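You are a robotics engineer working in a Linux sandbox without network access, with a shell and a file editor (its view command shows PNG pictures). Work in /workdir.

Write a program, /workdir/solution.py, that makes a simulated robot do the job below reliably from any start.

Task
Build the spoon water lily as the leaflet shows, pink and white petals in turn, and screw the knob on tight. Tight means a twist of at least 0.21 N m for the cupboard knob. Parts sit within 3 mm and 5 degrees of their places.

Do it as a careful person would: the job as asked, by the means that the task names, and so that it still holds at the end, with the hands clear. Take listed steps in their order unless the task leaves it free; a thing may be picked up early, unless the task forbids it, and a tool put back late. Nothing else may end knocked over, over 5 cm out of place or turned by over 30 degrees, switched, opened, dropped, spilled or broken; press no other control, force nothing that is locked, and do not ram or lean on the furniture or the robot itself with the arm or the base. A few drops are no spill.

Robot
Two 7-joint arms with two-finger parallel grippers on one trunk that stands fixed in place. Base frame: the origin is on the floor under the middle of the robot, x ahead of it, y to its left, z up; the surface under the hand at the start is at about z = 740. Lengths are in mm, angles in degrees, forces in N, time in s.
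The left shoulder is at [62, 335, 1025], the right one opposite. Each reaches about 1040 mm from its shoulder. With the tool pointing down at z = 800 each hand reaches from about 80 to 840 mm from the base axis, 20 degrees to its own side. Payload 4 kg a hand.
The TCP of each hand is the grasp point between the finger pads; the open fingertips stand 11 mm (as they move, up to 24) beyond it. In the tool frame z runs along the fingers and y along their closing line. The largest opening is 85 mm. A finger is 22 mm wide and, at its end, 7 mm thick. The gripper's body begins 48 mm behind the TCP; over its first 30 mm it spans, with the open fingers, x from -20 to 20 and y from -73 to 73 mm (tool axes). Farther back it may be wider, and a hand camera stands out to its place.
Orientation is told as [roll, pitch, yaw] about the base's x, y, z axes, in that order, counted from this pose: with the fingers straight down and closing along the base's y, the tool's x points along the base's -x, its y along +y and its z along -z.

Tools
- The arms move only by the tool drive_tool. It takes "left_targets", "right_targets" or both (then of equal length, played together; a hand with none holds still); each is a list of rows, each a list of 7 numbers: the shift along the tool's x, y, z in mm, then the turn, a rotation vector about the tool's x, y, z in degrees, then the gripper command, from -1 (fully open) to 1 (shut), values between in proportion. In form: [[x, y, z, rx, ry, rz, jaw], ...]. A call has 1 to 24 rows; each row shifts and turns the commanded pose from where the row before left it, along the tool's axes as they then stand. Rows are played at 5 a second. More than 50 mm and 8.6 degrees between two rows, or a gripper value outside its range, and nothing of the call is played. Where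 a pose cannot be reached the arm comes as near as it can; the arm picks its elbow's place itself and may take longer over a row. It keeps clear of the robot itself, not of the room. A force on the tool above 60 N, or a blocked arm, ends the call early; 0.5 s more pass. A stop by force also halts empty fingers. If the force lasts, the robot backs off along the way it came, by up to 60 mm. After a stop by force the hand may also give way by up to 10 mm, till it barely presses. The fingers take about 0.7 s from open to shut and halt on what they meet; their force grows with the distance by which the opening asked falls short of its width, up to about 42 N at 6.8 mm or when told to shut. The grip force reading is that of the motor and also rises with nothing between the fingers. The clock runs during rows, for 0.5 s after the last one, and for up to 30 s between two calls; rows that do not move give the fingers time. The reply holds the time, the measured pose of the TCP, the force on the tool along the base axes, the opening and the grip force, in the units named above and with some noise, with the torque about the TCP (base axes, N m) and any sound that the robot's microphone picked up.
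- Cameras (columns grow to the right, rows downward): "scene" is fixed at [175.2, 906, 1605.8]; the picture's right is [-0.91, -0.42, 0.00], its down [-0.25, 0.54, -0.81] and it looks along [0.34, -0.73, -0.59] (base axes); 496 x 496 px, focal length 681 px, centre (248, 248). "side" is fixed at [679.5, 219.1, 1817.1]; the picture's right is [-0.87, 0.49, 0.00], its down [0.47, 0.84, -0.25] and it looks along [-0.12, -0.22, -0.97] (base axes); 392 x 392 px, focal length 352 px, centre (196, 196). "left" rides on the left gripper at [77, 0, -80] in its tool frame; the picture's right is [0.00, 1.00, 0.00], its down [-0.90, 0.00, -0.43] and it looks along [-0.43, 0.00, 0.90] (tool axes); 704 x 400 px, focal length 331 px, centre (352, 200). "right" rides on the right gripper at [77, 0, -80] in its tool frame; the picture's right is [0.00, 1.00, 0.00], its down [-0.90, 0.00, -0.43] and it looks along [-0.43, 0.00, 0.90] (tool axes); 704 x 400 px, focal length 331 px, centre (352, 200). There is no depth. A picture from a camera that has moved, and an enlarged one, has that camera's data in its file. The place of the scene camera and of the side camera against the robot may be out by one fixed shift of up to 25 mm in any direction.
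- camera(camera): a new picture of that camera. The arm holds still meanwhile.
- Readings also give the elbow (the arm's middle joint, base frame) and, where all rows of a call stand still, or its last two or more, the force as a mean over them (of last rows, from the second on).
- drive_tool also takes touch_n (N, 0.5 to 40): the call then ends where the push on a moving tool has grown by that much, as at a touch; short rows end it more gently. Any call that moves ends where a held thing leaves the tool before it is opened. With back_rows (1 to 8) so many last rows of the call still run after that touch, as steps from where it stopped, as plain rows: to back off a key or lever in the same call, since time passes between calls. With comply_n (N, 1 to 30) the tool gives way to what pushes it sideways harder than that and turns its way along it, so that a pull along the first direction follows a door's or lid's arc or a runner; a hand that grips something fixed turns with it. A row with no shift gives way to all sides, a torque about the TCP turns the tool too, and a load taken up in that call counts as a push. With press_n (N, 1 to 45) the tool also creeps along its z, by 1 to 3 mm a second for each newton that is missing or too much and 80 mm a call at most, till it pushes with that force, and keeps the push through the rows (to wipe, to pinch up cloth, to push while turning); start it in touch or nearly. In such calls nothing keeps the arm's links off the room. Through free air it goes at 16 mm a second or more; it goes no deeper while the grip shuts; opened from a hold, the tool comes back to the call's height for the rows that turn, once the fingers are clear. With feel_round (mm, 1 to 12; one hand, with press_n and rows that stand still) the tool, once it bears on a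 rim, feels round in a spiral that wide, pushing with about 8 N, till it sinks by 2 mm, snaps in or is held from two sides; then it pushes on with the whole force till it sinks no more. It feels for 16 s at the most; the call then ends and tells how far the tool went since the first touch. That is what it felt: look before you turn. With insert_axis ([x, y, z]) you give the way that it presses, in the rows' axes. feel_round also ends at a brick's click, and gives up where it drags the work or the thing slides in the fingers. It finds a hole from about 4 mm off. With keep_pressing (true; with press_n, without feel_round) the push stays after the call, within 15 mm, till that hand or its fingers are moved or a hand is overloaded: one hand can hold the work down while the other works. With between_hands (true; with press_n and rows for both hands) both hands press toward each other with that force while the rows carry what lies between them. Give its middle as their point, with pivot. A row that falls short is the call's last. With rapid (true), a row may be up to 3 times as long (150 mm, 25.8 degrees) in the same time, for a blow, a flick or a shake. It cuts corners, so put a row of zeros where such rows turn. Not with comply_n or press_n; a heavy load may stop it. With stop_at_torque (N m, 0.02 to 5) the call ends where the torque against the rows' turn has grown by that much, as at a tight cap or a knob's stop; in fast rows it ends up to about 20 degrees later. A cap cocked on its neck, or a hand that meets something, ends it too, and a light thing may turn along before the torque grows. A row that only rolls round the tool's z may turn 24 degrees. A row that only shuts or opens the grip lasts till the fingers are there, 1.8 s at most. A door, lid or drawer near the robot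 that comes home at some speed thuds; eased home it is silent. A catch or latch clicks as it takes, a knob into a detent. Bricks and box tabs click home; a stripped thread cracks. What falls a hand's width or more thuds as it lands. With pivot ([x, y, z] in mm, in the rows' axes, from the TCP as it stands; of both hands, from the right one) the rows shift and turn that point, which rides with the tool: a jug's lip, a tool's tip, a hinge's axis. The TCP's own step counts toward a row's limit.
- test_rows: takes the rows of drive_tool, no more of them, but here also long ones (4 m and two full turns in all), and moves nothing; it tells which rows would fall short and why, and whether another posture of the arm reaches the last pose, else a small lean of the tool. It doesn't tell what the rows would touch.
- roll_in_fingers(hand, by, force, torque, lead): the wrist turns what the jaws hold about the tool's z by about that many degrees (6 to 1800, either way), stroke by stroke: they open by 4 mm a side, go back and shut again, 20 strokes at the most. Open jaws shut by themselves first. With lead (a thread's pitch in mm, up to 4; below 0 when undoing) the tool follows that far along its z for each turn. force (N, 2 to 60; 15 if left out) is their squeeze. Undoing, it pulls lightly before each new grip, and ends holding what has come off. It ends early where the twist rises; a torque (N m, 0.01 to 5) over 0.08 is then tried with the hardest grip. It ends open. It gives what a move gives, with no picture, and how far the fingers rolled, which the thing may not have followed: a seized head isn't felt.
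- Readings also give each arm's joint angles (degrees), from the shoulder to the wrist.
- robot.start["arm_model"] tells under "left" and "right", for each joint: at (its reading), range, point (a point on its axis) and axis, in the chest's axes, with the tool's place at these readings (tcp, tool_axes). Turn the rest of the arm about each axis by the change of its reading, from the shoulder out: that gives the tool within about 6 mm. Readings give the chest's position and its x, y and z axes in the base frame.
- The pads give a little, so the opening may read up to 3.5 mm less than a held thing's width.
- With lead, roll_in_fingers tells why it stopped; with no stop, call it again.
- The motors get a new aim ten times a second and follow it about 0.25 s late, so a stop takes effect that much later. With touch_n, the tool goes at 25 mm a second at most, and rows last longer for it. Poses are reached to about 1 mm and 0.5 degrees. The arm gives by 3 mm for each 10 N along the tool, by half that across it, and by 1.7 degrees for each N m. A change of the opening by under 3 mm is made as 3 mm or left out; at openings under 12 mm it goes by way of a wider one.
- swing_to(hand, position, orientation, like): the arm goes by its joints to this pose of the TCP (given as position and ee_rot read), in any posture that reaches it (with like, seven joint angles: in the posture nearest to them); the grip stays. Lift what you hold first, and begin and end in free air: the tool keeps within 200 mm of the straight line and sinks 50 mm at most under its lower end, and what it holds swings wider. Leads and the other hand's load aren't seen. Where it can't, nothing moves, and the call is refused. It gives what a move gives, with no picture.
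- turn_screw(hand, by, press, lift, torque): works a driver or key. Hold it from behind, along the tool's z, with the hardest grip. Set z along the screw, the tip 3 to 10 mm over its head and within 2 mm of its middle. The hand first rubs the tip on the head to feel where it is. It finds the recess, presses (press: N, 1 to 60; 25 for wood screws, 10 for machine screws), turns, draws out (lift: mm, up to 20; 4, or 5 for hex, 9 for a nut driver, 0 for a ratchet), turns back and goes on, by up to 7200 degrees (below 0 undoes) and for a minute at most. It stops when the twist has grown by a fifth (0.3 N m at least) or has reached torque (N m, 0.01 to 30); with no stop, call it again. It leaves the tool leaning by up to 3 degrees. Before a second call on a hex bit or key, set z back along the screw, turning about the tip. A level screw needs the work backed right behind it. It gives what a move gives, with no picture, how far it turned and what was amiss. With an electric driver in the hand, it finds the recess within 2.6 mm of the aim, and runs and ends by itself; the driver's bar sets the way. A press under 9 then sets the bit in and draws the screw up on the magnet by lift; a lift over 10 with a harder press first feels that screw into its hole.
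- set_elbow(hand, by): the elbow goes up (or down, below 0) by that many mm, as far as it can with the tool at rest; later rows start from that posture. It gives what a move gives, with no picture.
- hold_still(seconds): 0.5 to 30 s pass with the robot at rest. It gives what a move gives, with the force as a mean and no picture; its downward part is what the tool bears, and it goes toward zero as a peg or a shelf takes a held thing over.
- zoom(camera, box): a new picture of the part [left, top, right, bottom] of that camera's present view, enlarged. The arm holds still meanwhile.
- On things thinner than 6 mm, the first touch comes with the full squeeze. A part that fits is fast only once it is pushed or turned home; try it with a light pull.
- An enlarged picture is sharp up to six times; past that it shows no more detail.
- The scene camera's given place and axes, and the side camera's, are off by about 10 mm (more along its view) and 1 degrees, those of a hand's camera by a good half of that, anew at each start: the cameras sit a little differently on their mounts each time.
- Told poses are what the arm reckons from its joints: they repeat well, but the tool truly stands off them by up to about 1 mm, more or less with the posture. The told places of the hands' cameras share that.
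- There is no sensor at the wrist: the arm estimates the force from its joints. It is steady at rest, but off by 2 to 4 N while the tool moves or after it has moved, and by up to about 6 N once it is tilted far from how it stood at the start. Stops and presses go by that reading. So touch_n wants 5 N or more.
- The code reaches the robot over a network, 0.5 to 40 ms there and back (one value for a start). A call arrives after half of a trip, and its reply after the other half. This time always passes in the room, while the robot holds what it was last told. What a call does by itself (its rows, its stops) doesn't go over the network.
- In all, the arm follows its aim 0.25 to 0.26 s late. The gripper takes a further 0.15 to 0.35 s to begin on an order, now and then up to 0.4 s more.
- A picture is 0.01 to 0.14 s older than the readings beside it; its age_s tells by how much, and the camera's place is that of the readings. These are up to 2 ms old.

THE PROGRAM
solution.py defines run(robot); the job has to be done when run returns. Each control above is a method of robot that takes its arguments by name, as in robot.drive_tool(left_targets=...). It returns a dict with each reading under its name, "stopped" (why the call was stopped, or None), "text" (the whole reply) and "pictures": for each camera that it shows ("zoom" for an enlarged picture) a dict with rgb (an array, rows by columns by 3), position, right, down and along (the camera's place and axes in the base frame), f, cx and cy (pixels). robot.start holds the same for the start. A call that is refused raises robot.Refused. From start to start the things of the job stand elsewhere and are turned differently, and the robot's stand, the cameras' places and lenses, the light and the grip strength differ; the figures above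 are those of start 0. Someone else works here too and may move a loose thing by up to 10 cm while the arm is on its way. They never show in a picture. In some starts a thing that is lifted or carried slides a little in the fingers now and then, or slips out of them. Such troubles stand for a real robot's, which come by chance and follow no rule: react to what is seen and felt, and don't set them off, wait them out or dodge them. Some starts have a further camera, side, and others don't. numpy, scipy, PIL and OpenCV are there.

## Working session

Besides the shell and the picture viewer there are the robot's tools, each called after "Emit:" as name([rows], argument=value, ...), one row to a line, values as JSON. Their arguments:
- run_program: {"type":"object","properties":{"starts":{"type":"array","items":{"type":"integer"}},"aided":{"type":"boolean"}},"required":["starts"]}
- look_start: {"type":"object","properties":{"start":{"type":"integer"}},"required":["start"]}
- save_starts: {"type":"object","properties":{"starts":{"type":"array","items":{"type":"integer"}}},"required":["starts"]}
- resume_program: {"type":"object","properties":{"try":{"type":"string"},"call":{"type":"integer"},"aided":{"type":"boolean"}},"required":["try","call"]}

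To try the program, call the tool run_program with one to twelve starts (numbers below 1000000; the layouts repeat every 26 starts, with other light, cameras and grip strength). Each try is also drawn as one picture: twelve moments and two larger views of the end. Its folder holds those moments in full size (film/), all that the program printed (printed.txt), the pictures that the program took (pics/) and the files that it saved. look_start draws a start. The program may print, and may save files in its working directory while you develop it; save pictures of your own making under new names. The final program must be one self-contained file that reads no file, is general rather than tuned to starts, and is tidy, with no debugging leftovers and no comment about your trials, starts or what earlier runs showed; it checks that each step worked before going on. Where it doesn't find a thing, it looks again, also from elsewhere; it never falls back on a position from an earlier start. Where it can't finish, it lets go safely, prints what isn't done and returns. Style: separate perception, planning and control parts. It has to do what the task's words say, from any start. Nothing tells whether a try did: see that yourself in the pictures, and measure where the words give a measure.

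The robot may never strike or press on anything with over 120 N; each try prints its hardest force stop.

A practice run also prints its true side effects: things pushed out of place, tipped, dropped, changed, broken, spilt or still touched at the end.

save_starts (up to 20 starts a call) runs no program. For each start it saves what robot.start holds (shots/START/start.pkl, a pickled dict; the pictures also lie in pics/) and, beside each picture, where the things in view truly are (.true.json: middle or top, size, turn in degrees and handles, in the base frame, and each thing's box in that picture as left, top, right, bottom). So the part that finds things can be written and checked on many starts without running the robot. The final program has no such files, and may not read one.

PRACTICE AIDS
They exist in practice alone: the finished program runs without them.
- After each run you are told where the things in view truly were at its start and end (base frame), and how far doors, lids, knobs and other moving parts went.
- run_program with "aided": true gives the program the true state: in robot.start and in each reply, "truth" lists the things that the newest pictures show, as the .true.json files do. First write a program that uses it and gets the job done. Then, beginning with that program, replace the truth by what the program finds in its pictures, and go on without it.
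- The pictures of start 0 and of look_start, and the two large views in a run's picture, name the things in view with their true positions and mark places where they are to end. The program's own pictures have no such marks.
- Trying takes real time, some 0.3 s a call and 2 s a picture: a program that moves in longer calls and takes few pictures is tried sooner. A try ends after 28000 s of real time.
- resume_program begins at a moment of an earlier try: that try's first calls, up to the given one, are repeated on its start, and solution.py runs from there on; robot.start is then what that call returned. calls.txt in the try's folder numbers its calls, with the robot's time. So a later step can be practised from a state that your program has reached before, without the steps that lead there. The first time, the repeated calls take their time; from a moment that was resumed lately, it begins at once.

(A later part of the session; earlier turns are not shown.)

```bash
cd /workdir && cat src/d_find.py src/e_arm.py
```

```text
# ======================================================================================
# Perception: finding the things on the table
# ======================================================================================

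@dataclass
class Looks:
    """How a kind of thing shows from above and how it may lie."""
    count: int
    contrast: tuple             # the mix of light, red and yellow in which it stands out
    outline: tuple              # length and breadth
    red: tuple                  # its tones against the table's: least and most
    yellow: tuple
    turns: tuple = (0,)         # the turns against its outline that are worth a try
    rests: tuple = ((0, 0),)    # pitch, and height over the table


FOUND = 0.5                     # the least score of a fit that counts as a find
SPOON_WAYS = (0, -20, 20, 180, 160, 200), ((25, 0), (5, 15), (193.5, 0))
LOOKS = {
    "stand": Looks(1, (-0.5, 0, -1), (119, 119), (-0.35, 0.1), (-0.7, -0.08)),
    "long rack": Looks(1, (-0.2, 0, -1), (80, 230), (-0.3, 0.1), (-0.6, -0.05), (0, -4, 4)),
    "short rack": Looks(1, (-0.2, 0, -1), (80, 146), (-0.3, 0.1), (-0.6, -0.05), (0, -4, 4)),
    "tin": Looks(1, (0, -1, 0), (112, 112), (-2.0, -0.25), (-0.6, 0.4), (0, 6, 12)),
    "large hub": Looks(1, (0, 2.5, 1.5), (76, 76), (0.03, 0.45), (-0.1, 0.5), (0, 11, 22, 34)),
    "small hub": Looks(1, (0, 2.5, 1.5), (56, 56), (0.03, 0.45), (-0.1, 0.5), (0, 15, 30, 45)),
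    "disc": Looks(1, (0, 0, 1), (52, 52), (-0.2, 0.25), (0.15, 3.0)),
    "knob": Looks(1, (0, 0.8, 0.6), (32, 32), (0.1, 1.5), (0.1, 3.0), (0, 15, 30)),
    "pink spoon": Looks(4, (0, 1.3, -0.7), (55, 38), (0.12, 1.0), (-0.6, -0.05), *SPOON_WAYS),
    "white spoon": Looks(4, (0.5, 0, -1.6), (55, 38), (-0.25, 0.06), (-0.6, -0.05), *SPOON_WAYS),
    "teaspoon": Looks(6, (0, 0.4, -0.8), (41, 28), (0.0, 0.9), (-1.8, -0.35), *SPOON_WAYS),
}


@dataclass(eq=False)
class Thing:
    kind: str
    pose: np.ndarray
    score: float = 0.0

    @property
    def solid(self):
        return SHAPES[self.kind]

    @property
    def points(self):
        return place(self.pose, self.solid.points)

    @property
    def middle(self):
        return place(self.pose, self.solid.middle)

    @property
    def centre(self):
        return place(self.pose, centre_of(self.kind))


def gap_between(thing, pose):
    """How far the points of a thing are, at the most, from where this pose puts them."""
    return np.linalg.norm(place(pose, thing.solid.points) - thing.points, axis=1).max()


class Grid:
    """Square cells over the table."""

    def __init__(self, low, high, cell):
        self.low, self.cell = np.array(low, float), cell
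        self.shape = tuple(np.ceil((high - self.low) / cell).astype(int))

    def points(self, z):
        cells = np.indices(self.shape).transpose(1, 2, 0)
        return np.dstack([self.low + (cells + 0.5) * self.cell, np.full(self.shape, z)])

    def cells(self, points):
        return np.clip(((points[..., :2] - self.low) / self.cell).astype(int), 0, np.array(self.shape) - 1)


class TopView:
    """The tones that some views show, redrawn as from straight above."""

    CELL, HEIGHT = 2.0, TABLE + 12

    def __init__(self, views):
        rim = np.vstack([view.at_height(corners(*zip((0, 0), view.size), [0])[:, :2], self.HEIGHT) for view in views])
        low, high = np.clip([rim.min(0)[:2], rim.max(0)[:2]], *ROOM)
        self.points = Grid(low, high + 4 * self.CELL, self.CELL).points(self.HEIGHT)
        total, count = 0.0, 0
        for view in views:
            seen = view.overlooks(self.points)
            total, count = total + (view.tones(self.points) - view.table_tones) * seen[..., None], count + seen
        self.tones = (total / np.maximum(count, 1)[..., None]).astype(np.float32)
        self.seen = cv2.erode((count > 0).astype(np.uint8), np.ones((5, 5), np.uint8))

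    def match(self, contrast, line, angles, blur):
        """The best places and turns for a line that has more of the contrast on its left."""
        blur /= self.CELL
        slopes = np.stack(np.gradient(cv2.GaussianBlur(self.tones @ np.float32(contrast), (0, 0), blur)))
        slopes *= self.seen / np.sqrt((slopes ** 2).sum(0) + (0.035 / blur) ** 2)
        responses = []
        for angle in angles:
            turned = place(turn(Z, angle), line) / self.CELL
            spots, index = along_segments(turned[:-1], turned[1:], 0.5)
            inward = np.cross(Z, unit(np.diff(turned, axis=0)))[index] / len(index)
            reach = int(np.abs(spots).max()) + 2
            kernels = np.zeros((2 * reach + 1, 2 * reach + 1, 3), np.float32)
            np.add.at(kernels, tuple((spots[:, :2].round().astype(int) + reach).T), inward)
            responses.append(sum(cv2.filter2D(slopes[k], -1, kernels[..., k], borderType=cv2.BORDER_CONSTANT)
                                 for k in (0, 1)))
        best, which = np.max(responses, axis=0), np.argmax(responses, axis=0)
        peaks = np.argwhere((best == cv2.dilate(best, np.ones((21, 21), np.uint8))) & (best > 0.4))
        peaks = sorted(map(tuple, peaks), key=lambda cell: -best[cell])
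        return [(self.points[cell], angles[which[cell]]) for cell in peaks]

    def spot(self, kind):
        looks = LOOKS[kind]
        if "rack" in kind:
            line, angles = corners([-1, 1], [-1, 1], [0])[[0, 2, 3, 1, 0]], range(0, 180, 5)
        else:
            line, angles = ring(1, 0)[[*range(32), 0]], range(0, 180, 15 if "spoon" in kind else 180)
        return self.match(looks.contrast, line * [*looks.outline, 0] / 2, angles, min(looks.outline) / 18)


def hub_for(kind):
    return "small hub" if kind == "teaspoon" else "large hub"


def centre_of(kind):
    """The point of a thing that lies in the middle of its outline."""
    solid = SHAPES[kind]
    return solid.bowl[:3, 3] if isinstance(solid, Spoon) else solid.middle * [1, 1, 0] + 12 * Z


def lying_poses(kind, view, point, angle):
    """The ways in which a thing may lie so that the view shows it at that point."""
    looks, solid = LOOKS[kind], SHAPES[kind]
    poses = []
    for (pitch, height), extra in itertools.product(looks.rests, looks.turns):
        pose = turn(Z, angle + extra) @ turn(Y, pitch)
        pose = shift(0, 0, TABLE + height - place(pose, solid.points)[:, 2].min()) @ pose
        centre = place(pose, centre_of(kind))
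        poses.append(shift(view.at_height(view.project(point), centre[2]) - centre) @ pose)
    return poses


def has_colour(kind, pose, view):
    looks = LOOKS[kind]
    inside = ring(1, 0, 16) * [*looks.outline, 0] * 0.3 + centre_of(kind)
    _, red, yellow = np.median(view.tones(place(pose, inside)[None])[0], axis=0) - view.table_tones
    return looks.red[0] < red < looks.red[1] and looks.yellow[0] < yellow < looks.yellow[1]


def as_obstacles(things):
    return [(thing.solid, thing.pose) for thing in things]


def height_over_table(kind, pose):
    return place(pose, SHAPES[kind].points)[:, 2].min() - TABLE


def lying_slack(kind, doubt):
    """How far off a lying thing may be: spoons can lie askew, all else lies flat."""
    return doubt * np.array([1, 1, 1, 1.2, 1.5, 2] if "spoon" in kind else [2, 2, 0.4, 0.15, 0.15, 2])


def fit_lying(kind, guesses, views, blurs, others):
    """The likeliest way in which a loose thing lies: not in the table, and rather upright than not."""
    def doubt(pose):
        return 0.005 * max(-3 - height_over_table(kind, pose), 0) + 0.04 * (tilt_of(pose) > 90)

    blurs = (SHAPES[kind].radius / 11, *blurs)
    fit = best_fit(SHAPES[kind], guesses, views, lying_slack(kind, 4), blurs, as_obstacles(others), doubt=doubt)
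    return Thing(kind, fit.pose, fit.score)


def refit_lying(thing, seen_in, views, blurs, others):
    """The same for a thing that one view has shown at about its place."""
    guesses = lying_poses(thing.kind, seen_in, thing.centre, heading(thing.pose[:, 0]))
    return fit_lying(thing.kind, guesses + [thing.pose], views, blurs, others)


def stands_in_line(thing, point, view):
    back = inverse(thing.pose)
    return thing.solid.hides(place(back, [point - 30 * unit(view.eye - point)]), place(back, view.eye))[0]


def sightings(view, kinds, known):
    """Loose things of these kinds in a view, other than the known things."""
    top, found = TopView([view]), []
    for kind in kinds:
        covers = [thing for thing in known if "rack" not in thing.kind or "rack" in kind]
        spots = ((point, angle) for point, angle in top.spot(kind)
                 if not any(stands_in_line(thing, point, view) for thing in covers))
        guesses = (lying_poses(kind, view, *spot) for spot in spots)
        likely = (poses for poses in guesses if has_colour(kind, poses[0], view))
        found += [fit_lying(kind, poses, [view], (2, 1.2, 0.8, 0.5), covers)
                  for poses in itertools.islice(likely, LOOKS[kind].count + 1)]
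    return [(thing, view) for thing in found if thing.score > FOUND]


def same_place(a, b):
    """Whether two sightings must be of one thing."""
    if ("rack" in a.kind) != ("rack" in b.kind):
        return False
    return np.linalg.norm((a.centre - b.centre)[:2]) < 0.35 * (LOOKS[a.kind].outline[1] + LOOKS[b.kind].outline[1])


def merged(found, views, known):
    """The best sightings, as many of each kind as are still missing, fitted to all views at once."""
    chosen = []
    for thing, view in sorted(found, key=lambda sighting: -sighting[0].score):
        have = known + [other for other, _ in chosen]
        if (sum(other.kind == thing.kind for other in have) < LOOKS[thing.kind].count
                and not any(same_place(thing, other) for other, _ in chosen)):
            chosen.append((thing, view))
    return [refit_lying(thing, view, [view for view in views if view.frames(thing.points).any()], (2.5, 1.5, 1),
                        known + [other for other, _ in chosen if other is not thing]) for thing, view in chosen]


def find_leaflet(views):
    edge = np.array([[0.0, 210, 0], [0, -210, 0]])
    guesses = [shift(*point[:2], TABLE) @ turn(Z, angle) @ shift(0, aside, 0)
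               for point, angle in TopView(views).match((0, 0, -1), edge, range(-40, 41, 2), 3)[:8]
               for aside in (-30, 0, 30)]
    fit = guesses and best_fit(SHAPES["leaflet"], guesses, views, [15, 30, 3, 0.5, 2, 4], (10, 5, 3, 2))
    return [Thing("leaflet", fit.pose, fit.score)] if fit and fit.score > FOUND else []


def largest_patch(mask):
    _, labels, stats, _ = cv2.connectedComponentsWithStats(mask.astype(np.uint8))
    return labels == 1 + stats[1:, cv2.CC_STAT_AREA].argmax()


def opened(mask, size):
    return cv2.morphologyEx(mask.astype(np.uint8), cv2.MORPH_OPEN, np.ones((size, size), np.uint8)) > 0


class Ground:
    """The bare table, and how high walls and unknown things may stand on it."""

    TALLEST, WALL = 200, 1000
    SURELY_FREE = (790, 560)    # till it is measured, the hands keep to this space before the robot

    def __init__(self):
        self.grid = Grid(*ROOM, 5.0)
        inside = (np.abs(self.grid.points(0)[..., :2]) < self.SURELY_FREE).all(2)
        self.heights, self.edges = np.where(inside, 0, self.WALL).astype(np.float32), None

    def measure(self, views, things):
        points = self.grid.points(TABLE)
        bare = largest_patch(opened(self.seen_bare(views, points), 3))
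        self.edges = ConvexHull(points[bare][:, :2]).equations
        beyond = self.beyond_edges(points)
        doubtful = ~bare & (beyond.max(2) < -15)
        doubtful[doubtful] = np.any([view.shows(points[doubtful], as_obstacles(things), 8.0) for view in views], axis=0)
        unknown = opened(doubtful, 3)
        self.heights[:] = 0
        for height in range(10, self.TALLEST + 1, 10):
            self.heights[unknown] = height
            unknown &= ~self.seen_bare(views, points + height * Z)
        self.heights[(beyond[..., self.edges[:, 2] < -450] > 0).any(2)] = self.WALL

    def explain(self, thing):
        """What stood unknown at the place of a newly found thing was that thing."""
        near = np.linalg.norm((self.grid.points(0) - thing.middle)[..., :2], axis=2) < thing.solid.radius + 25
        self.heights[near & (self.heights < self.WALL)] = 0

    def beyond_edges(self, points):
        return points[..., :2] @ self.edges[:, :2].T + self.edges[:, 2]

    def well_inside(self, points):
        return self.beyond_edges(points).max(-1) < -130

    @staticmethod
    def seen_bare(views, points):
        """Whether in some view the line of sight through each point ends on the table."""
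        bare = np.zeros(points.shape[:2], bool)
        for view in views:
            light, red, yellow = (view.tones(points) - view.table_tones).transpose(2, 0, 1)
            wooden = (np.abs(red) < 0.1) & (-0.12 < yellow) & (yellow < 0.22) & (light > -1.2)
            bare |= view.overlooks(points) & wooden
        return bare


# ======================================================================================
# Planning: the arms' postures
# ======================================================================================

class Arm:
    """The kinematics of one arm, for many postures at once."""

    ELBOW_TWISTS = (0.0, -15.0, 15.0, -30.0, 30.0, -50.0, 50.0)
    MARGINS = np.array([8.0, 8.0, 8.0, 5.0, 8.0, 4.0, 5.0])
    LEAST_ELBOW_BEND, LEAST_WRIST_BEND = 20.0, 12.0

    def __init__(self, start, hand):
        model = start["arm_model"][hand]
        chest = frame(np.array(start["chest axes"]).T, start["chest position"])
        self.points, self.axes = place(chest, model["point"]), unit(np.array(model["axis"]) @ chest[:3, :3].T)
        self.tool = chest @ frame(np.array(model["tool_axes"]).T, model["tcp"])
        tool, points, axes, _ = self.forward(-np.array([model["at"]]))
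        self.tool, self.points, self.axes = tool[0], points[0], axes[0]
        self.low, self.high = np.array(model["range"]).T + [self.MARGINS, -self.MARGINS]
        self.low[3], self.low[5] = self.LEAST_ELBOW_BEND, self.LEAST_WRIST_BEND
        self.shoulder = self.points[1]
        self.wrist = place(inverse(self.tool), self.points[5])
        self.links = np.linalg.norm(self.points[[3, 5]] - self.points[[1, 3]], axis=1)

    def forward(self, postures, joints=7):
        """Tool poses, the joints' points and axes, and the turn that the first joints make."""
        moved = np.tile(np.eye(4), (len(postures), 1, 1))
        points, axes = [], []
        for point, axis, angles in list(zip(self.points, self.axes, np.radians(postures).T))[:joints]:
            points.append(moved[:, :3, :3] @ point + moved[:, :3, 3])
            axes.append(moved[:, :3, :3] @ axis)
            cross = np.cross(np.eye(3), axis)
            angles = angles[:, None, None]
            moved[:, :3, :3] = moved[:, :3, :3] @ (np.eye(3) + np.sin(angles) * cross
                                                   + (1 - np.cos(angles)) * cross @ cross)
            moved[:, :3, 3] = points[-1] - moved[:, :3, :3] @ point
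        return moved @ self.tool, np.stack(points, 1), np.stack(axes, 1), moved

    def solve(self, poses, twists):
        """Elbow-up postures for the poses with the third joint given; NaN where there is none."""
        wrists = poses[:, :3, :3] @ self.wrist + poses[:, :3, 3]
        reach = wrists - self.shoulder
        upper, fore = self.links
        bend = np.arccos(np.clip(((reach ** 2).sum(1) - upper ** 2 - fore ** 2) / (2 * upper * fore), -1, 0.98))
        lean = (np.arctan2(np.hypot(reach[:, 0], reach[:, 1]), reach[:, 2])
                - np.arctan2(fore * np.sin(bend), upper + fore * np.cos(bend)))
        signs = np.sign(self.axes[:, 2])
        postures = np.zeros((len(poses), 7))
        postures[:, [0, 1, 3]] = np.degrees([signs[0] * np.arctan2(reach[:, 1], reach[:, 0]), lean, bend]).T
        postures[:, 2] = twists
        for _ in range(7):
            _, points, axes, moved = self.forward(postures, 4)
            wrist = moved[:, :3, :3] @ self.points[5] + moved[:, :3, 3]
            slopes = np.cross(axes, wrist[:, None] - points)[:, [0, 1, 3]]
            steps = np.linalg.solve(slopes @ slopes.transpose(0, 2, 1) + 25 * np.eye(3),
                                    slopes @ (wrists - wrist)[..., None])[..., 0]
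            postures[:, [0, 1, 3]] += np.degrees(np.clip(steps, -0.4, 0.4))
        rest = moved[:, :3, :3].transpose(0, 2, 1) @ poses[:, :3, :3] @ self.tool[:3, :3].T
        postures[:, 4] = signs[4] * np.degrees(np.arctan2(rest[:, 1, 2], rest[:, 0, 2]))
        postures[:, 5] = np.degrees(np.arccos(np.clip(rest[:, 2, 2], -1, 1)))
        postures[:, 6] = signs[6] * np.degrees(np.arctan2(rest[:, 2, 1], -rest[:, 2, 0]))
        good = (np.linalg.norm(wrists - wrist, axis=1) < 1) & (self.room(postures) > 0).all(1)
        return np.where(good[:, None], postures, np.nan)

    def room(self, postures):
        return np.minimum(postures - self.low, self.high - postures)

    def postures_along(self, paths):
        """For each short path of tool poses, the easiest postures that follow it, and their strain."""
        paths = np.array(paths)
        count, length, twists = len(paths), paths.shape[1], len(self.ELBOW_TWISTS)
        found = self.solve(np.repeat(paths, twists, axis=0).reshape(-1, 4, 4),
                           np.tile(np.repeat(self.ELBOW_TWISTS, length), count)).reshape(count, twists, length, 7)
        strain = (np.maximum(1 - self.room(found) / 15, 0) ** 2).sum(3).max(2) + np.abs(found[:, :, 0, 2]) / 50
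        jumps = np.abs(np.diff(found, axis=2)).max((2, 3), initial=0)
        strain = np.where(jumps < 60, np.nan_to_num(strain, nan=np.inf), np.inf)
        best = strain.argmin(1)
        return found[np.arange(count), best], strain[np.arange(count), best]
```

```bash
cd /workdir && cat src/f_plan.py src/f_route.py
```

```text
# ======================================================================================
# Planning: room for the hand
# ======================================================================================

def surface_points(piece, spacing):
    points = [piece.points]
    for a, b, c in piece.points[ConvexHull(piece.points).simplices]:
        count = int(np.linalg.norm([a - b, b - c, c - a], axis=1).max() / spacing) + 1
        u, v = np.nonzero(np.add.outer(range(count + 1), range(count + 1)) <= count)
        points.append(a + np.outer(u / count, b - a) + np.outer(v / count, c - a))
    points = np.vstack(points)
    return points[np.unique((points / spacing).round(), axis=0, return_index=True)[1]]


@functools.cache
def hand_points(opening, coarse=False):
    """Points all over the hand; they lie closest at the fingertips."""
    points = []
    for piece in fingers_solid(opening).pieces + HAND_BODY.pieces:
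        spacing = 20.0 if coarse else np.interp(piece.middle[2], [-200, -40, 0], [10, 6, 2.5])
        points += [piece.points, surface_points(piece, spacing)]
    return np.vstack(points).astype(np.float32)


def forearm_points(joints):
    """Points under the forearm, for each set of joint places."""
    axis = np.linspace(joints[:, 3], joints[:, 5], 4, axis=1)
    return (axis[:, :, None] + corners([-30, 30], [-30, 30], [-40])).reshape(len(joints), -1, 3)


MAP = Grid(*ROOM, 1.0)


@functools.lru_cache(maxsize=200)
def relief(kind, pose):
    """The height of a thing over the cells that it covers: a window of the map for each piece."""
    pose, windows = np.reshape(pose, (4, 4)), []
    for piece in SHAPES[kind].pieces:
        points = place(pose, piece.points)
        first, last = MAP.cells(points.min(0)), MAP.cells(points.max(0)) + 1
        cells = Grid(MAP.low + first, MAP.low + last, 1.0).points(0.0)
        planes = piece.planes @ inverse(pose)
        upward = np.where(np.abs(planes[:, 2]) < 1e-6, 1e-6, planes[:, 2])
        levels = -(cells @ planes[:, :3].T + planes[:, 3]) / upward
        top, bottom = levels[..., upward > 0].min(2), levels[..., upward < 0].max(2)
        windows.append((tuple(map(slice, first, last)), np.where(top > bottom, top - TABLE, 0)))
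    return windows


class Heights:
    """How high things stand over each cell of the table. A hand that is clear of these heights
    can go straight up."""

    NONE, TIGHT, FAIR, ROOMY, WIDE = (0, -0.5), (1, 0.8), (3, 2.0), (7, 4.0), (30, 20.0)  # margins: aside, above
    CROWDING = ((ROOMY, 0.0), (FAIR, 0.4), (TIGHT, 1.2), (NONE, 8.0))

    def __init__(self, ground, things):
        self.top = cv2.resize(ground.heights, MAP.shape[::-1], interpolation=cv2.INTER_NEAREST)
        for thing in things:
            for window, heights in relief(thing.kind, tuple(thing.pose.flat)):
                np.maximum(self.top[window], heights, out=self.top[window])
        self.grown = {}

    def with_margin(self, margin):
        if margin not in self.grown:
            sideways, upward = margin
            shape = cv2.MORPH_ELLIPSE if 1 < sideways < 5 else cv2.MORPH_RECT
            top = cv2.dilate(self.top, cv2.getStructuringElement(shape, (2 * sideways + 1,) * 2))
            self.grown[margin] = TABLE + np.where(top > 0, top + upward, 1.0)
        return self.grown[margin]

    def clears(self, points, margin):
        """Whether all points along the last but one axis are free."""
        cells = MAP.cells(points)
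        return (points[..., 2] > self.with_margin(margin)[cells[..., 0], cells[..., 1]]).all(-1)

    def crowding(self, tools, points):
        """For each tool pose: 0 with room to spare, more with less room, and inf with none."""
        costs = []
        for tool in np.asarray(tools, np.float32):
            placed = points @ tool[:3, :3].T + tool[:3, 3]
            costs.append(next((cost for margin, cost in self.CROWDING if self.clears(placed, margin)), np.inf))
        return np.array(costs, float)


# ======================================================================================
# Planning: ways to hold the parts, and their seats
# ======================================================================================

@dataclass(eq=False)
class Grasp:
    tool: np.ndarray            # in the thing's frame
    width: float
    opening: float              # on the way in
    cost: float
    firm: bool = True           # good for building the part in
    axial: bool = False         # the fingers slide on along their own length, not from above

    def backed(self, tool, distance):
        return tool @ shift(0, 0, -distance) if self.axial else raised(tool, distance)


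def pinch(point, width, pitch, past, roll=0.0):
    """Both tool poses that close along y with the fingertips some way past a point."""
    lean = shift(point) @ turn(X, roll) @ turn(Y, pitch)
    return [lean @ turn(Z, side) @ TOOL_DOWN @ shift(0, 0, past - fingertip(width)) for side in (0, 180)]


def spoon_grasps(spoon):
    """By the stem for the slot; only to move a spoon, also askew, by the tang or by the bowl."""
    width, (length, breadth) = spoon.width, spoon.bowl_size
    usual, grasps = 0.85 * width - 1, []
    for along, pitch, roll in itertools.product(usual + np.array([-2, 0, 1.5, 3.5, 6]), range(-60, 61, 5),
                                                (0, -15, 15, -30, 30)):
        firm = roll == 0 and -30 <= pitch <= 45
        if firm or (along == usual and pitch % 10 == 0):
            cost = abs(pitch - 5) / 50 + abs(along - usual) / 15 + abs(roll) / 12
            grasps += [Grasp(tool, width, width + 11, cost, firm)
                       for tool in pinch(place(spoon.stem, along * X), width, pitch, 3.5, roll)]
    for pitch in range(130, 300, 5):
        grasps += [Grasp(tool, width, width + 11, 0.5, False) for tool in pinch(8 * Z, width, pitch, 4.0)]
    pads = surface_points(Convex(corners([-11, 11], [-width, width], fingertip(width) - np.array([0, 40]))), 2.0)
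    grasps = [grasp for grasp in grasps if spoon.pieces[-1].distance(place(grasp.tool, pads)).min() > -0.3]
    for pitch in range(-45, 30, 10):
        grasps += [Grasp(tool, breadth, breadth + 10, 1.5 + abs(pitch + 15) / 30, False)
                   for tool in pinch(place(spoon.bowl, -0.06 * length * X), breadth, pitch, 3.0)]
    return grasps


def round_grasps(width, depth, turns, firm_lean=30):
    """Across a round part, with the lowest corner of the pads at about that depth."""
    grasps = []
    for angle, lean in itertools.product(turns, range(-40, 41, 10)):
        aside = np.clip(lean / 4, -6, 6)
        point = (depth + (11 - abs(aside)) * abs(np.sin(np.radians(lean)))) * Z
        tool = turn(Z, angle) @ pinch(point, width, lean, 0.0)[0] @ shift(aside, 0, 0)
        grasps.append(Grasp(tool, width, width + 12, abs(lean) / 40, abs(lean) <= firm_lean))
    return grasps


def tin_grasps():
    """By the sloping wall."""
    return [Grasp(turn(Z, angle) @ shift(49.9, 0, 8.3) @ turn(Y, 36.4) @ TOOL_DOWN @ turn(Z, side)
                  @ shift(0, 0, -fingertip(9)), 4.0, 12.0, 0.0, axial=True)
            for angle in range(0, 360, 18) for side in (-90, 90)]


@functools.cache
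def grasps_of(kind):
    if "spoon" in kind:
        return spoon_grasps(SHAPES[kind])
    around = range(0, 360, 30)
    return {"tin": tin_grasps,
            "large hub": lambda: round_grasps(30, 23, around, 20),
            "small hub": lambda: round_grasps(24, 29, around),
            "disc": lambda: round_grasps(52, 4.5, around, 20),
            "knob": lambda: round_grasps(31, 10, np.arange(22.5, 360, 45), 0),
            "stand": lambda: round_grasps(6, ROD_TOP - 45, around)}[kind]()


@dataclass(eq=False)
class Seat:
    """Where a part is to end; it comes straight down to there from some height."""
    pose: np.ndarray
    rise: float
    entry: float = 0.0          # the height at which it begins to go in
    base: Thing = None          # the thing that takes it
    slot: int = None
    cost: float = 0.0


STACK = {"tin": 22.0, "large hub": 24.0, "small hub": 56.0, "disc": 89.7, "knob": 109.0}
SLOT_DEPTHS = {"large hub": 16.0, "small hub": 14.3}


def slot_seat(hub, slot):
    depth = SLOT_DEPTHS[hub.kind]
    return Seat(hub.pose @ hub.solid.slots[slot] @ shift(0, 0, -depth), 40.0, depth, hub, slot)


def slot_of(spoon, hub):
    return int(np.argmin([np.linalg.norm((hub.pose @ slot - spoon.pose)[:3, 3]) for slot in hub.solid.slots]))


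def seats_for(kind, world):
    """The places in the lily that may take a part now."""
    if "spoon" in kind:
        hub, = world.built(hub_for(kind))
        taken = {slot_of(spoon, hub): spoon.kind for spoon in world.lily
                 if "spoon" in spoon.kind and hub_for(spoon.kind) == hub.kind}
        return [slot_seat(hub, slot) for slot in range(len(hub.solid.slots)) if slot not in taken and (
            kind == "teaspoon" or all(((slot - other) % 2 == 0) == (kind == its) for other, its in taken.items()))]
    stand, = world.built("stand")
    first = 0.0
    if kind == "small hub":
        hub, = world.built("large hub")
        first = heading((hub.pose @ hub.solid.slots[slot_of(world.built("white spoon")[0], hub)])[:, 0])
    entry = ROD_TOP - STACK[kind]
    return [Seat(shift(stand.pose[:3, 3] + STACK[kind] * Z) @ turn(Z, first + angle), entry + 12, entry, stand)
            for angle in range(0, 360, 30)]


# ======================================================================================
# Planning: which hand takes which part, and where it puts it
# ======================================================================================

PARKED = {"left": np.array([300.0, 430, 1020]), "right": np.array([300.0, -430, 1020])}


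@dataclass
class Pick:
    hand: str
    thing: Thing
    grasp: Grasp
    seats: list                 # where the thing is wanted
    direct: bool                # or else it is first put down somewhere better
    cost: float


class Planner:
    """Costs are small numbers for easy moves, and inf for what can't be done."""

    STEEPEST, DETOUR = 64.0, 6.0

    def __init__(self, world, arms):
        self.world, self.arms = world, arms

    def heights(self, *without):
        return Heights(self.world.ground, self.world.others(*without))

    def reach(self, hand, paths, heights):
        """Postures along short paths of the tool, and their strain."""
        arm = self.arms[hand]
        postures, strain = arm.postures_along(paths)
        joints = arm.forward(np.nan_to_num(postures[:, -1]))[1]
        ends = np.stack([joints[:, 5], np.asarray(paths)[:, -1, :3, 3]], 1)
        other = PARKED["left" if hand == "right" else "right"]
        free = (heights.clears(forearm_points(joints), Heights.WIDE)
                & (np.linalg.norm((ends - other)[..., :2], axis=2) > 230).all(1))
        return postures, np.where(free, strain, np.inf)

    def descents(self, tools, openings, rise, heights, rolls=(0,), hands=None):
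        """The cost, for each hand and tool pose, of coming straight down to it and rolling there."""
        tools, openings = np.asarray(tools), np.broadcast_to(openings, len(tools))
        costs = np.full((len(self.arms), len(tools)), np.inf)
        upright = np.flatnonzero(-tools[:, 2, 2] > np.cos(np.radians(self.STEEPEST)))
        paths = np.stack([shift(0, 0, rise) @ tools @ turn(Z, rolls[0])] + [tools @ turn(Z, roll) for roll in rolls], 1)
        for row, hand in enumerate(self.arms):
            if len(upright) and hand in (hands or self.arms):
                costs[row, upright] = self.reach(hand, paths[upright], heights)[1]
        for k in np.flatnonzero(np.isfinite(costs).any(0)):
            lean = angle_between(tools[k, :3, 2], -Z)
            costs[:, k] += heights.crowding(paths[k, 1:], hand_points(round(openings[k]))).max() + (lean / 70) ** 4
        return costs

    def pick_costs(self, pose, grasps, heights):
        """By hand and grasp."""
        return (self.descents([pose @ grasp.tool for grasp in grasps], [grasp.opening for grasp in grasps], 35.0, heights)
                + [grasp.cost for grasp in grasps])

    def seat_costs(self, kind, grasps, seats, heights, hands=None):
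        """By hand, grasp and seat."""
        tools = [seat.pose @ grasp.tool for grasp in grasps for seat in seats]
        openings = np.repeat([grasp.width for grasp in grasps], len(seats))
        rolls = (-45, 0, 45) if kind == "knob" and seats[0].base else (0,)
        costs = self.descents(tools, openings, seats[0].rise, heights, rolls, hands)
        return costs.reshape(len(self.arms), len(grasps), len(seats)) + [seat.cost for seat in seats]

    def best_seat(self, hand, load, width, seats):
        """The easiest of these seats for a thing as it is held, if it can be brought to any."""
        costs = self.seat_costs(load.kind, [Grasp(inverse(load.pose), width, width, 0.0)], seats, self.heights(), [hand])
        return seats[costs.min(0).argmin()] if np.isfinite(costs.min()) else None

    def pick_cost(self, hand, thing, grasp):
        return self.pick_costs(thing.pose, [grasp], self.heights(thing))[list(self.arms).index(hand), 0]

    def next_pick(self, kinds, busy):
        """The best part of these kinds to take next, so that the later ones can be placed as well."""
        things = self.world.lying(*kinds)
        grasps = [grasp for grasp in grasps_of(kinds[0]) if grasp.firm]
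        allowed = {kind: seats_for(kind, self.world) for kind in kinds}
        seats = list({(seat.slot if seat.slot is not None else seat): seat
                      for kind in kinds for seat in allowed[kind]}.values())
        placing = self.seat_costs(kinds[0], grasps, seats, self.heights())
        change = np.array([0.0 if hand == busy else 0.3 for hand in self.arms])[:, None]
        totals = np.array([(self.pick_costs(thing.pose, grasps, self.heights(thing)) + change)[..., None] + placing
                           for thing in things])
        direct = totals.min((1, 2))
        costs = np.minimum(direct, np.minimum(placing.min((0, 1)), 100) + self.DETOUR)
        pairs = self.assignment(things, seats, allowed, costs)
        for row, column in sorted(pairs, key=lambda pair: costs[pair]):
            if direct[row, column] == costs[row, column]:
                hand, grasp = np.unravel_index(totals[row, ..., column].argmin(), placing.shape[:2])
                return Pick(list(self.arms)[hand], things[row], grasps[grasp], [seats[column]], True, costs[row, column])
            wanted = [seats[column]] if seats[column].slot is not None else seats
            pick = self.detour(things[row], wanted)
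            if pick:
                return pick
        return None

    @staticmethod
    def assignment(things, seats, allowed, costs):
        """Pairs of a part and a seat. Petals of two colours may begin at the even or the odd slots."""
        options = []
        for parity in (0, 1):
            fitting = np.array([[seat.slot is None or (
                seat.slot in [other.slot for other in allowed[thing.kind]]
                and (len(allowed) == 1 or (seat.slot % 2 == parity) == (thing.kind == "pink spoon")))
                for seat in seats] for thing in things])
            table = np.where(fitting, costs, 1e4)
            pairs = list(zip(*linear_sum_assignment(table)))
            options.append((sum(table[pair] for pair in pairs), [pair for pair in pairs if fitting[pair]]))
        return min(options)[1]

    def free_spots(self, radius, heights, count=4):
        """Bare places of the table that both hands reach well."""
        room = cv2.distanceTransform((heights.top == 0).astype(np.uint8), cv2.DIST_L2, 5)[::10, ::10]
        points = Grid(*ROOM, 10.0).points(TABLE) - [4.5, 4.5, 0]
        merit = np.minimum(room, radius + 60) - 0.2 * np.linalg.norm(points[..., :2] - [480, 0], axis=2)
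        merit[(room < radius + 10) | ~self.world.ground.well_inside(points)] = -np.inf
        spots = []
        while len(spots) < count and np.isfinite(merit.max()):
            spots.append(points[np.unravel_index(merit.argmax(), merit.shape)])
            merit[np.linalg.norm(points - spots[-1], axis=2) < 110] = -np.inf
        return spots

    def resting_seats(self, kind, wanted, heights):
        """Ways to put a part down from which a hand can then bring it to a wanted seat."""
        grasps = [grasp for grasp in grasps_of(kind) if grasp.firm]
        placing = self.seat_costs(kind, grasps, wanted, heights).min(2)
        useful = np.unique(np.argsort(placing + [grasp.cost for grasp in grasps], axis=1)[:, :12])
        pitches = (25, 5, 50, 72) if "spoon" in kind else (0,)
        seats = []
        for spot, angle in itertools.product(self.free_spots(SHAPES[kind].radius, heights), range(0, 360, 45)):
            poses = [turn(Z, angle) @ turn(Y, pitch) for pitch in pitches]
            poses = [shift(*(spot - place(pose, SHAPES[kind].middle))[:2], -height_over_table(kind, pose)) @ pose
                     for pose in poses]
            onward = (self.pick_costs(poses[0], [grasps[k] for k in useful], heights) + placing[:, useful]).min()
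            seats += [Seat(pose, 35.0, cost=onward + abs(pitch - pitches[0]) / 20)
                      for pose, pitch in zip(poses, pitches)]
        return seats

    def detour(self, thing, wanted):
        """The best way to take a part that can't be brought to its seat as it lies."""
        grasps, heights = grasps_of(thing.kind), self.heights(thing)
        picking = self.pick_costs(thing.pose, grasps, heights)
        rests = self.resting_seats(thing.kind, wanted, heights) if np.isfinite(picking.min()) else []
        picks = []
        for row, hand in enumerate(self.arms):
            best = [k for k in np.argsort(picking[row]) if np.isfinite(picking[row, k])]
            for first in range(0, len(best) if rests else 0, 10):
                some = best[first:first + 10]
                costs = picking[row, some] + self.seat_costs(thing.kind, [grasps[k] for k in some], rests, heights,
                                                             [hand])[row].min(1)
                if np.isfinite(costs.min()):
                    picks.append(Pick(hand, thing, grasps[some[costs.argmin()]], wanted, False, costs.min()))
                    break
        return min(picks, key=lambda pick: pick.cost, default=None)


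# ======================================================================================
# Planning: ways through the free air
# ======================================================================================

def camera_pose(eye, target, top):
    """Looking from the eye at the target, with the picture's top toward that side."""
    along = unit(np.array(target, float) - eye)
    right = unit(np.cross(along, top))
    return frame(np.c_[right, np.cross(along, right), along], eye)


def looking_down(point, height, yaw, aside=0.0, up=15.0):
    """The tool's pose with its camera straight over a point, which shows off the picture's middle."""
    return shift(point + height * Z) @ turn(Z, yaw) @ turn(X, 180 - up) @ turn(Y, aside) @ inverse(CAMERA_MOUNT)


class Router:
    """Ways for one hand. Its body is given by points in the tool's frame, a held thing's included."""

    CRUISE = TABLE + 135
    LIFT = np.array([0, -1.0, 0, 0, 0, 0, 0])
    FOLD = np.array([0, -1.0, 0, 1.5, 0, -0.5, 0])
    LONGEST_SWING = np.array([45, 45, 45, 45, 45, 45, 150])

    def __init__(self, arm, body, heights):
        self.arm, self.body, self.heights = arm, body, heights

    def line_is_free(self, first, last, margin):
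        count = int(np.linalg.norm((last - first)[:3, 3]) / 8) + 1
        return all(self.heights.clears(place(blend(first, last, k / count), self.body), margin)
                   for k in range(1, count + 1))

    def overhead(self, path):
        """The pose at cruising height that leads straight to a path, and the posture there; or None."""
        tool = path[0]
        rise = max(self.CRUISE - place(tool, self.body)[:, 2].min(), 0)
        inward = unit((self.arm.shoulder - tool[:3, 3]) * [1, 1, 0])
        tops = [shift(share * rise * (Z + slant * inward)) @ tool
                for share, slant in ((1, 0), (1, 0.2), (1, 0.5), (0.6, 0), (0.6, 0.5), (0.3, 0))]
        postures, strain = self.arm.postures_along([[top, *path] for top in tops])
        for k in np.argsort(strain + 0.5 * np.arange(len(tops))):
            if np.isfinite(strain[k]) and (k == 0 or self.line_is_free(tool, tops[k], Heights.TIGHT)):
                return tops[k], postures[k, 0]
        return None

    def swing_is_free(self, postures, margin):
        between = np.vstack([np.linspace(a, b, int(np.abs(b - a).max() / 2) + 2)
                             for a, b in zip(postures, postures[1:])])
        tools, joints, _, _ = self.arm.forward(between)
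        bodies = self.body @ tools[:, :3, :3].transpose(0, 2, 1) + tools[:, None, :3, 3]
        floor = min(self.CRUISE, *bodies[[0, -1], :, 2].min(1)) - 12
        return (bodies[..., 2].min() > floor and self.heights.clears(bodies, margin).all()
                and self.heights.clears(forearm_points(joints), margin).all())

    def swings(self, first, last):
        """The postures through which the arm gets from one posture to another; or None."""
        detours = [[]] + [[first + size * way, last + size * way]
                          for size in (6, 12, 20, 30) for way in (self.LIFT, self.FOLD)]
        for margin, detour in itertools.product((Heights.WIDE, Heights.ROOMY, Heights.NONE), detours):
            postures = [first, *detour, last]
            if all((self.arm.room(posture) > -4).all() for posture in detour) and self.swing_is_free(postures, margin):
                return [posture for a, b in zip(postures, postures[1:])
                        for posture in np.linspace(a, b, int((np.abs(b - a) / self.LONGEST_SWING).max()) + 2)[1:]]
        return None

    def nearest(self, tools, posture, costs=0.0):
        """Of some poses in the free air the best one that the arm reaches, weighing in the way there; or None."""
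        postures, strain = self.arm.postures_along(np.array(tools)[:, None])
        costs = costs + strain / 3 + np.nan_to_num(np.abs(postures[:, 0] - posture).max(1)) / 400
        for k in np.argsort(costs):
            if np.isfinite(costs[k]) and self.heights.clears(place(tools[k], self.body), Heights.ROOMY):
                return tools[k]
        return None
```

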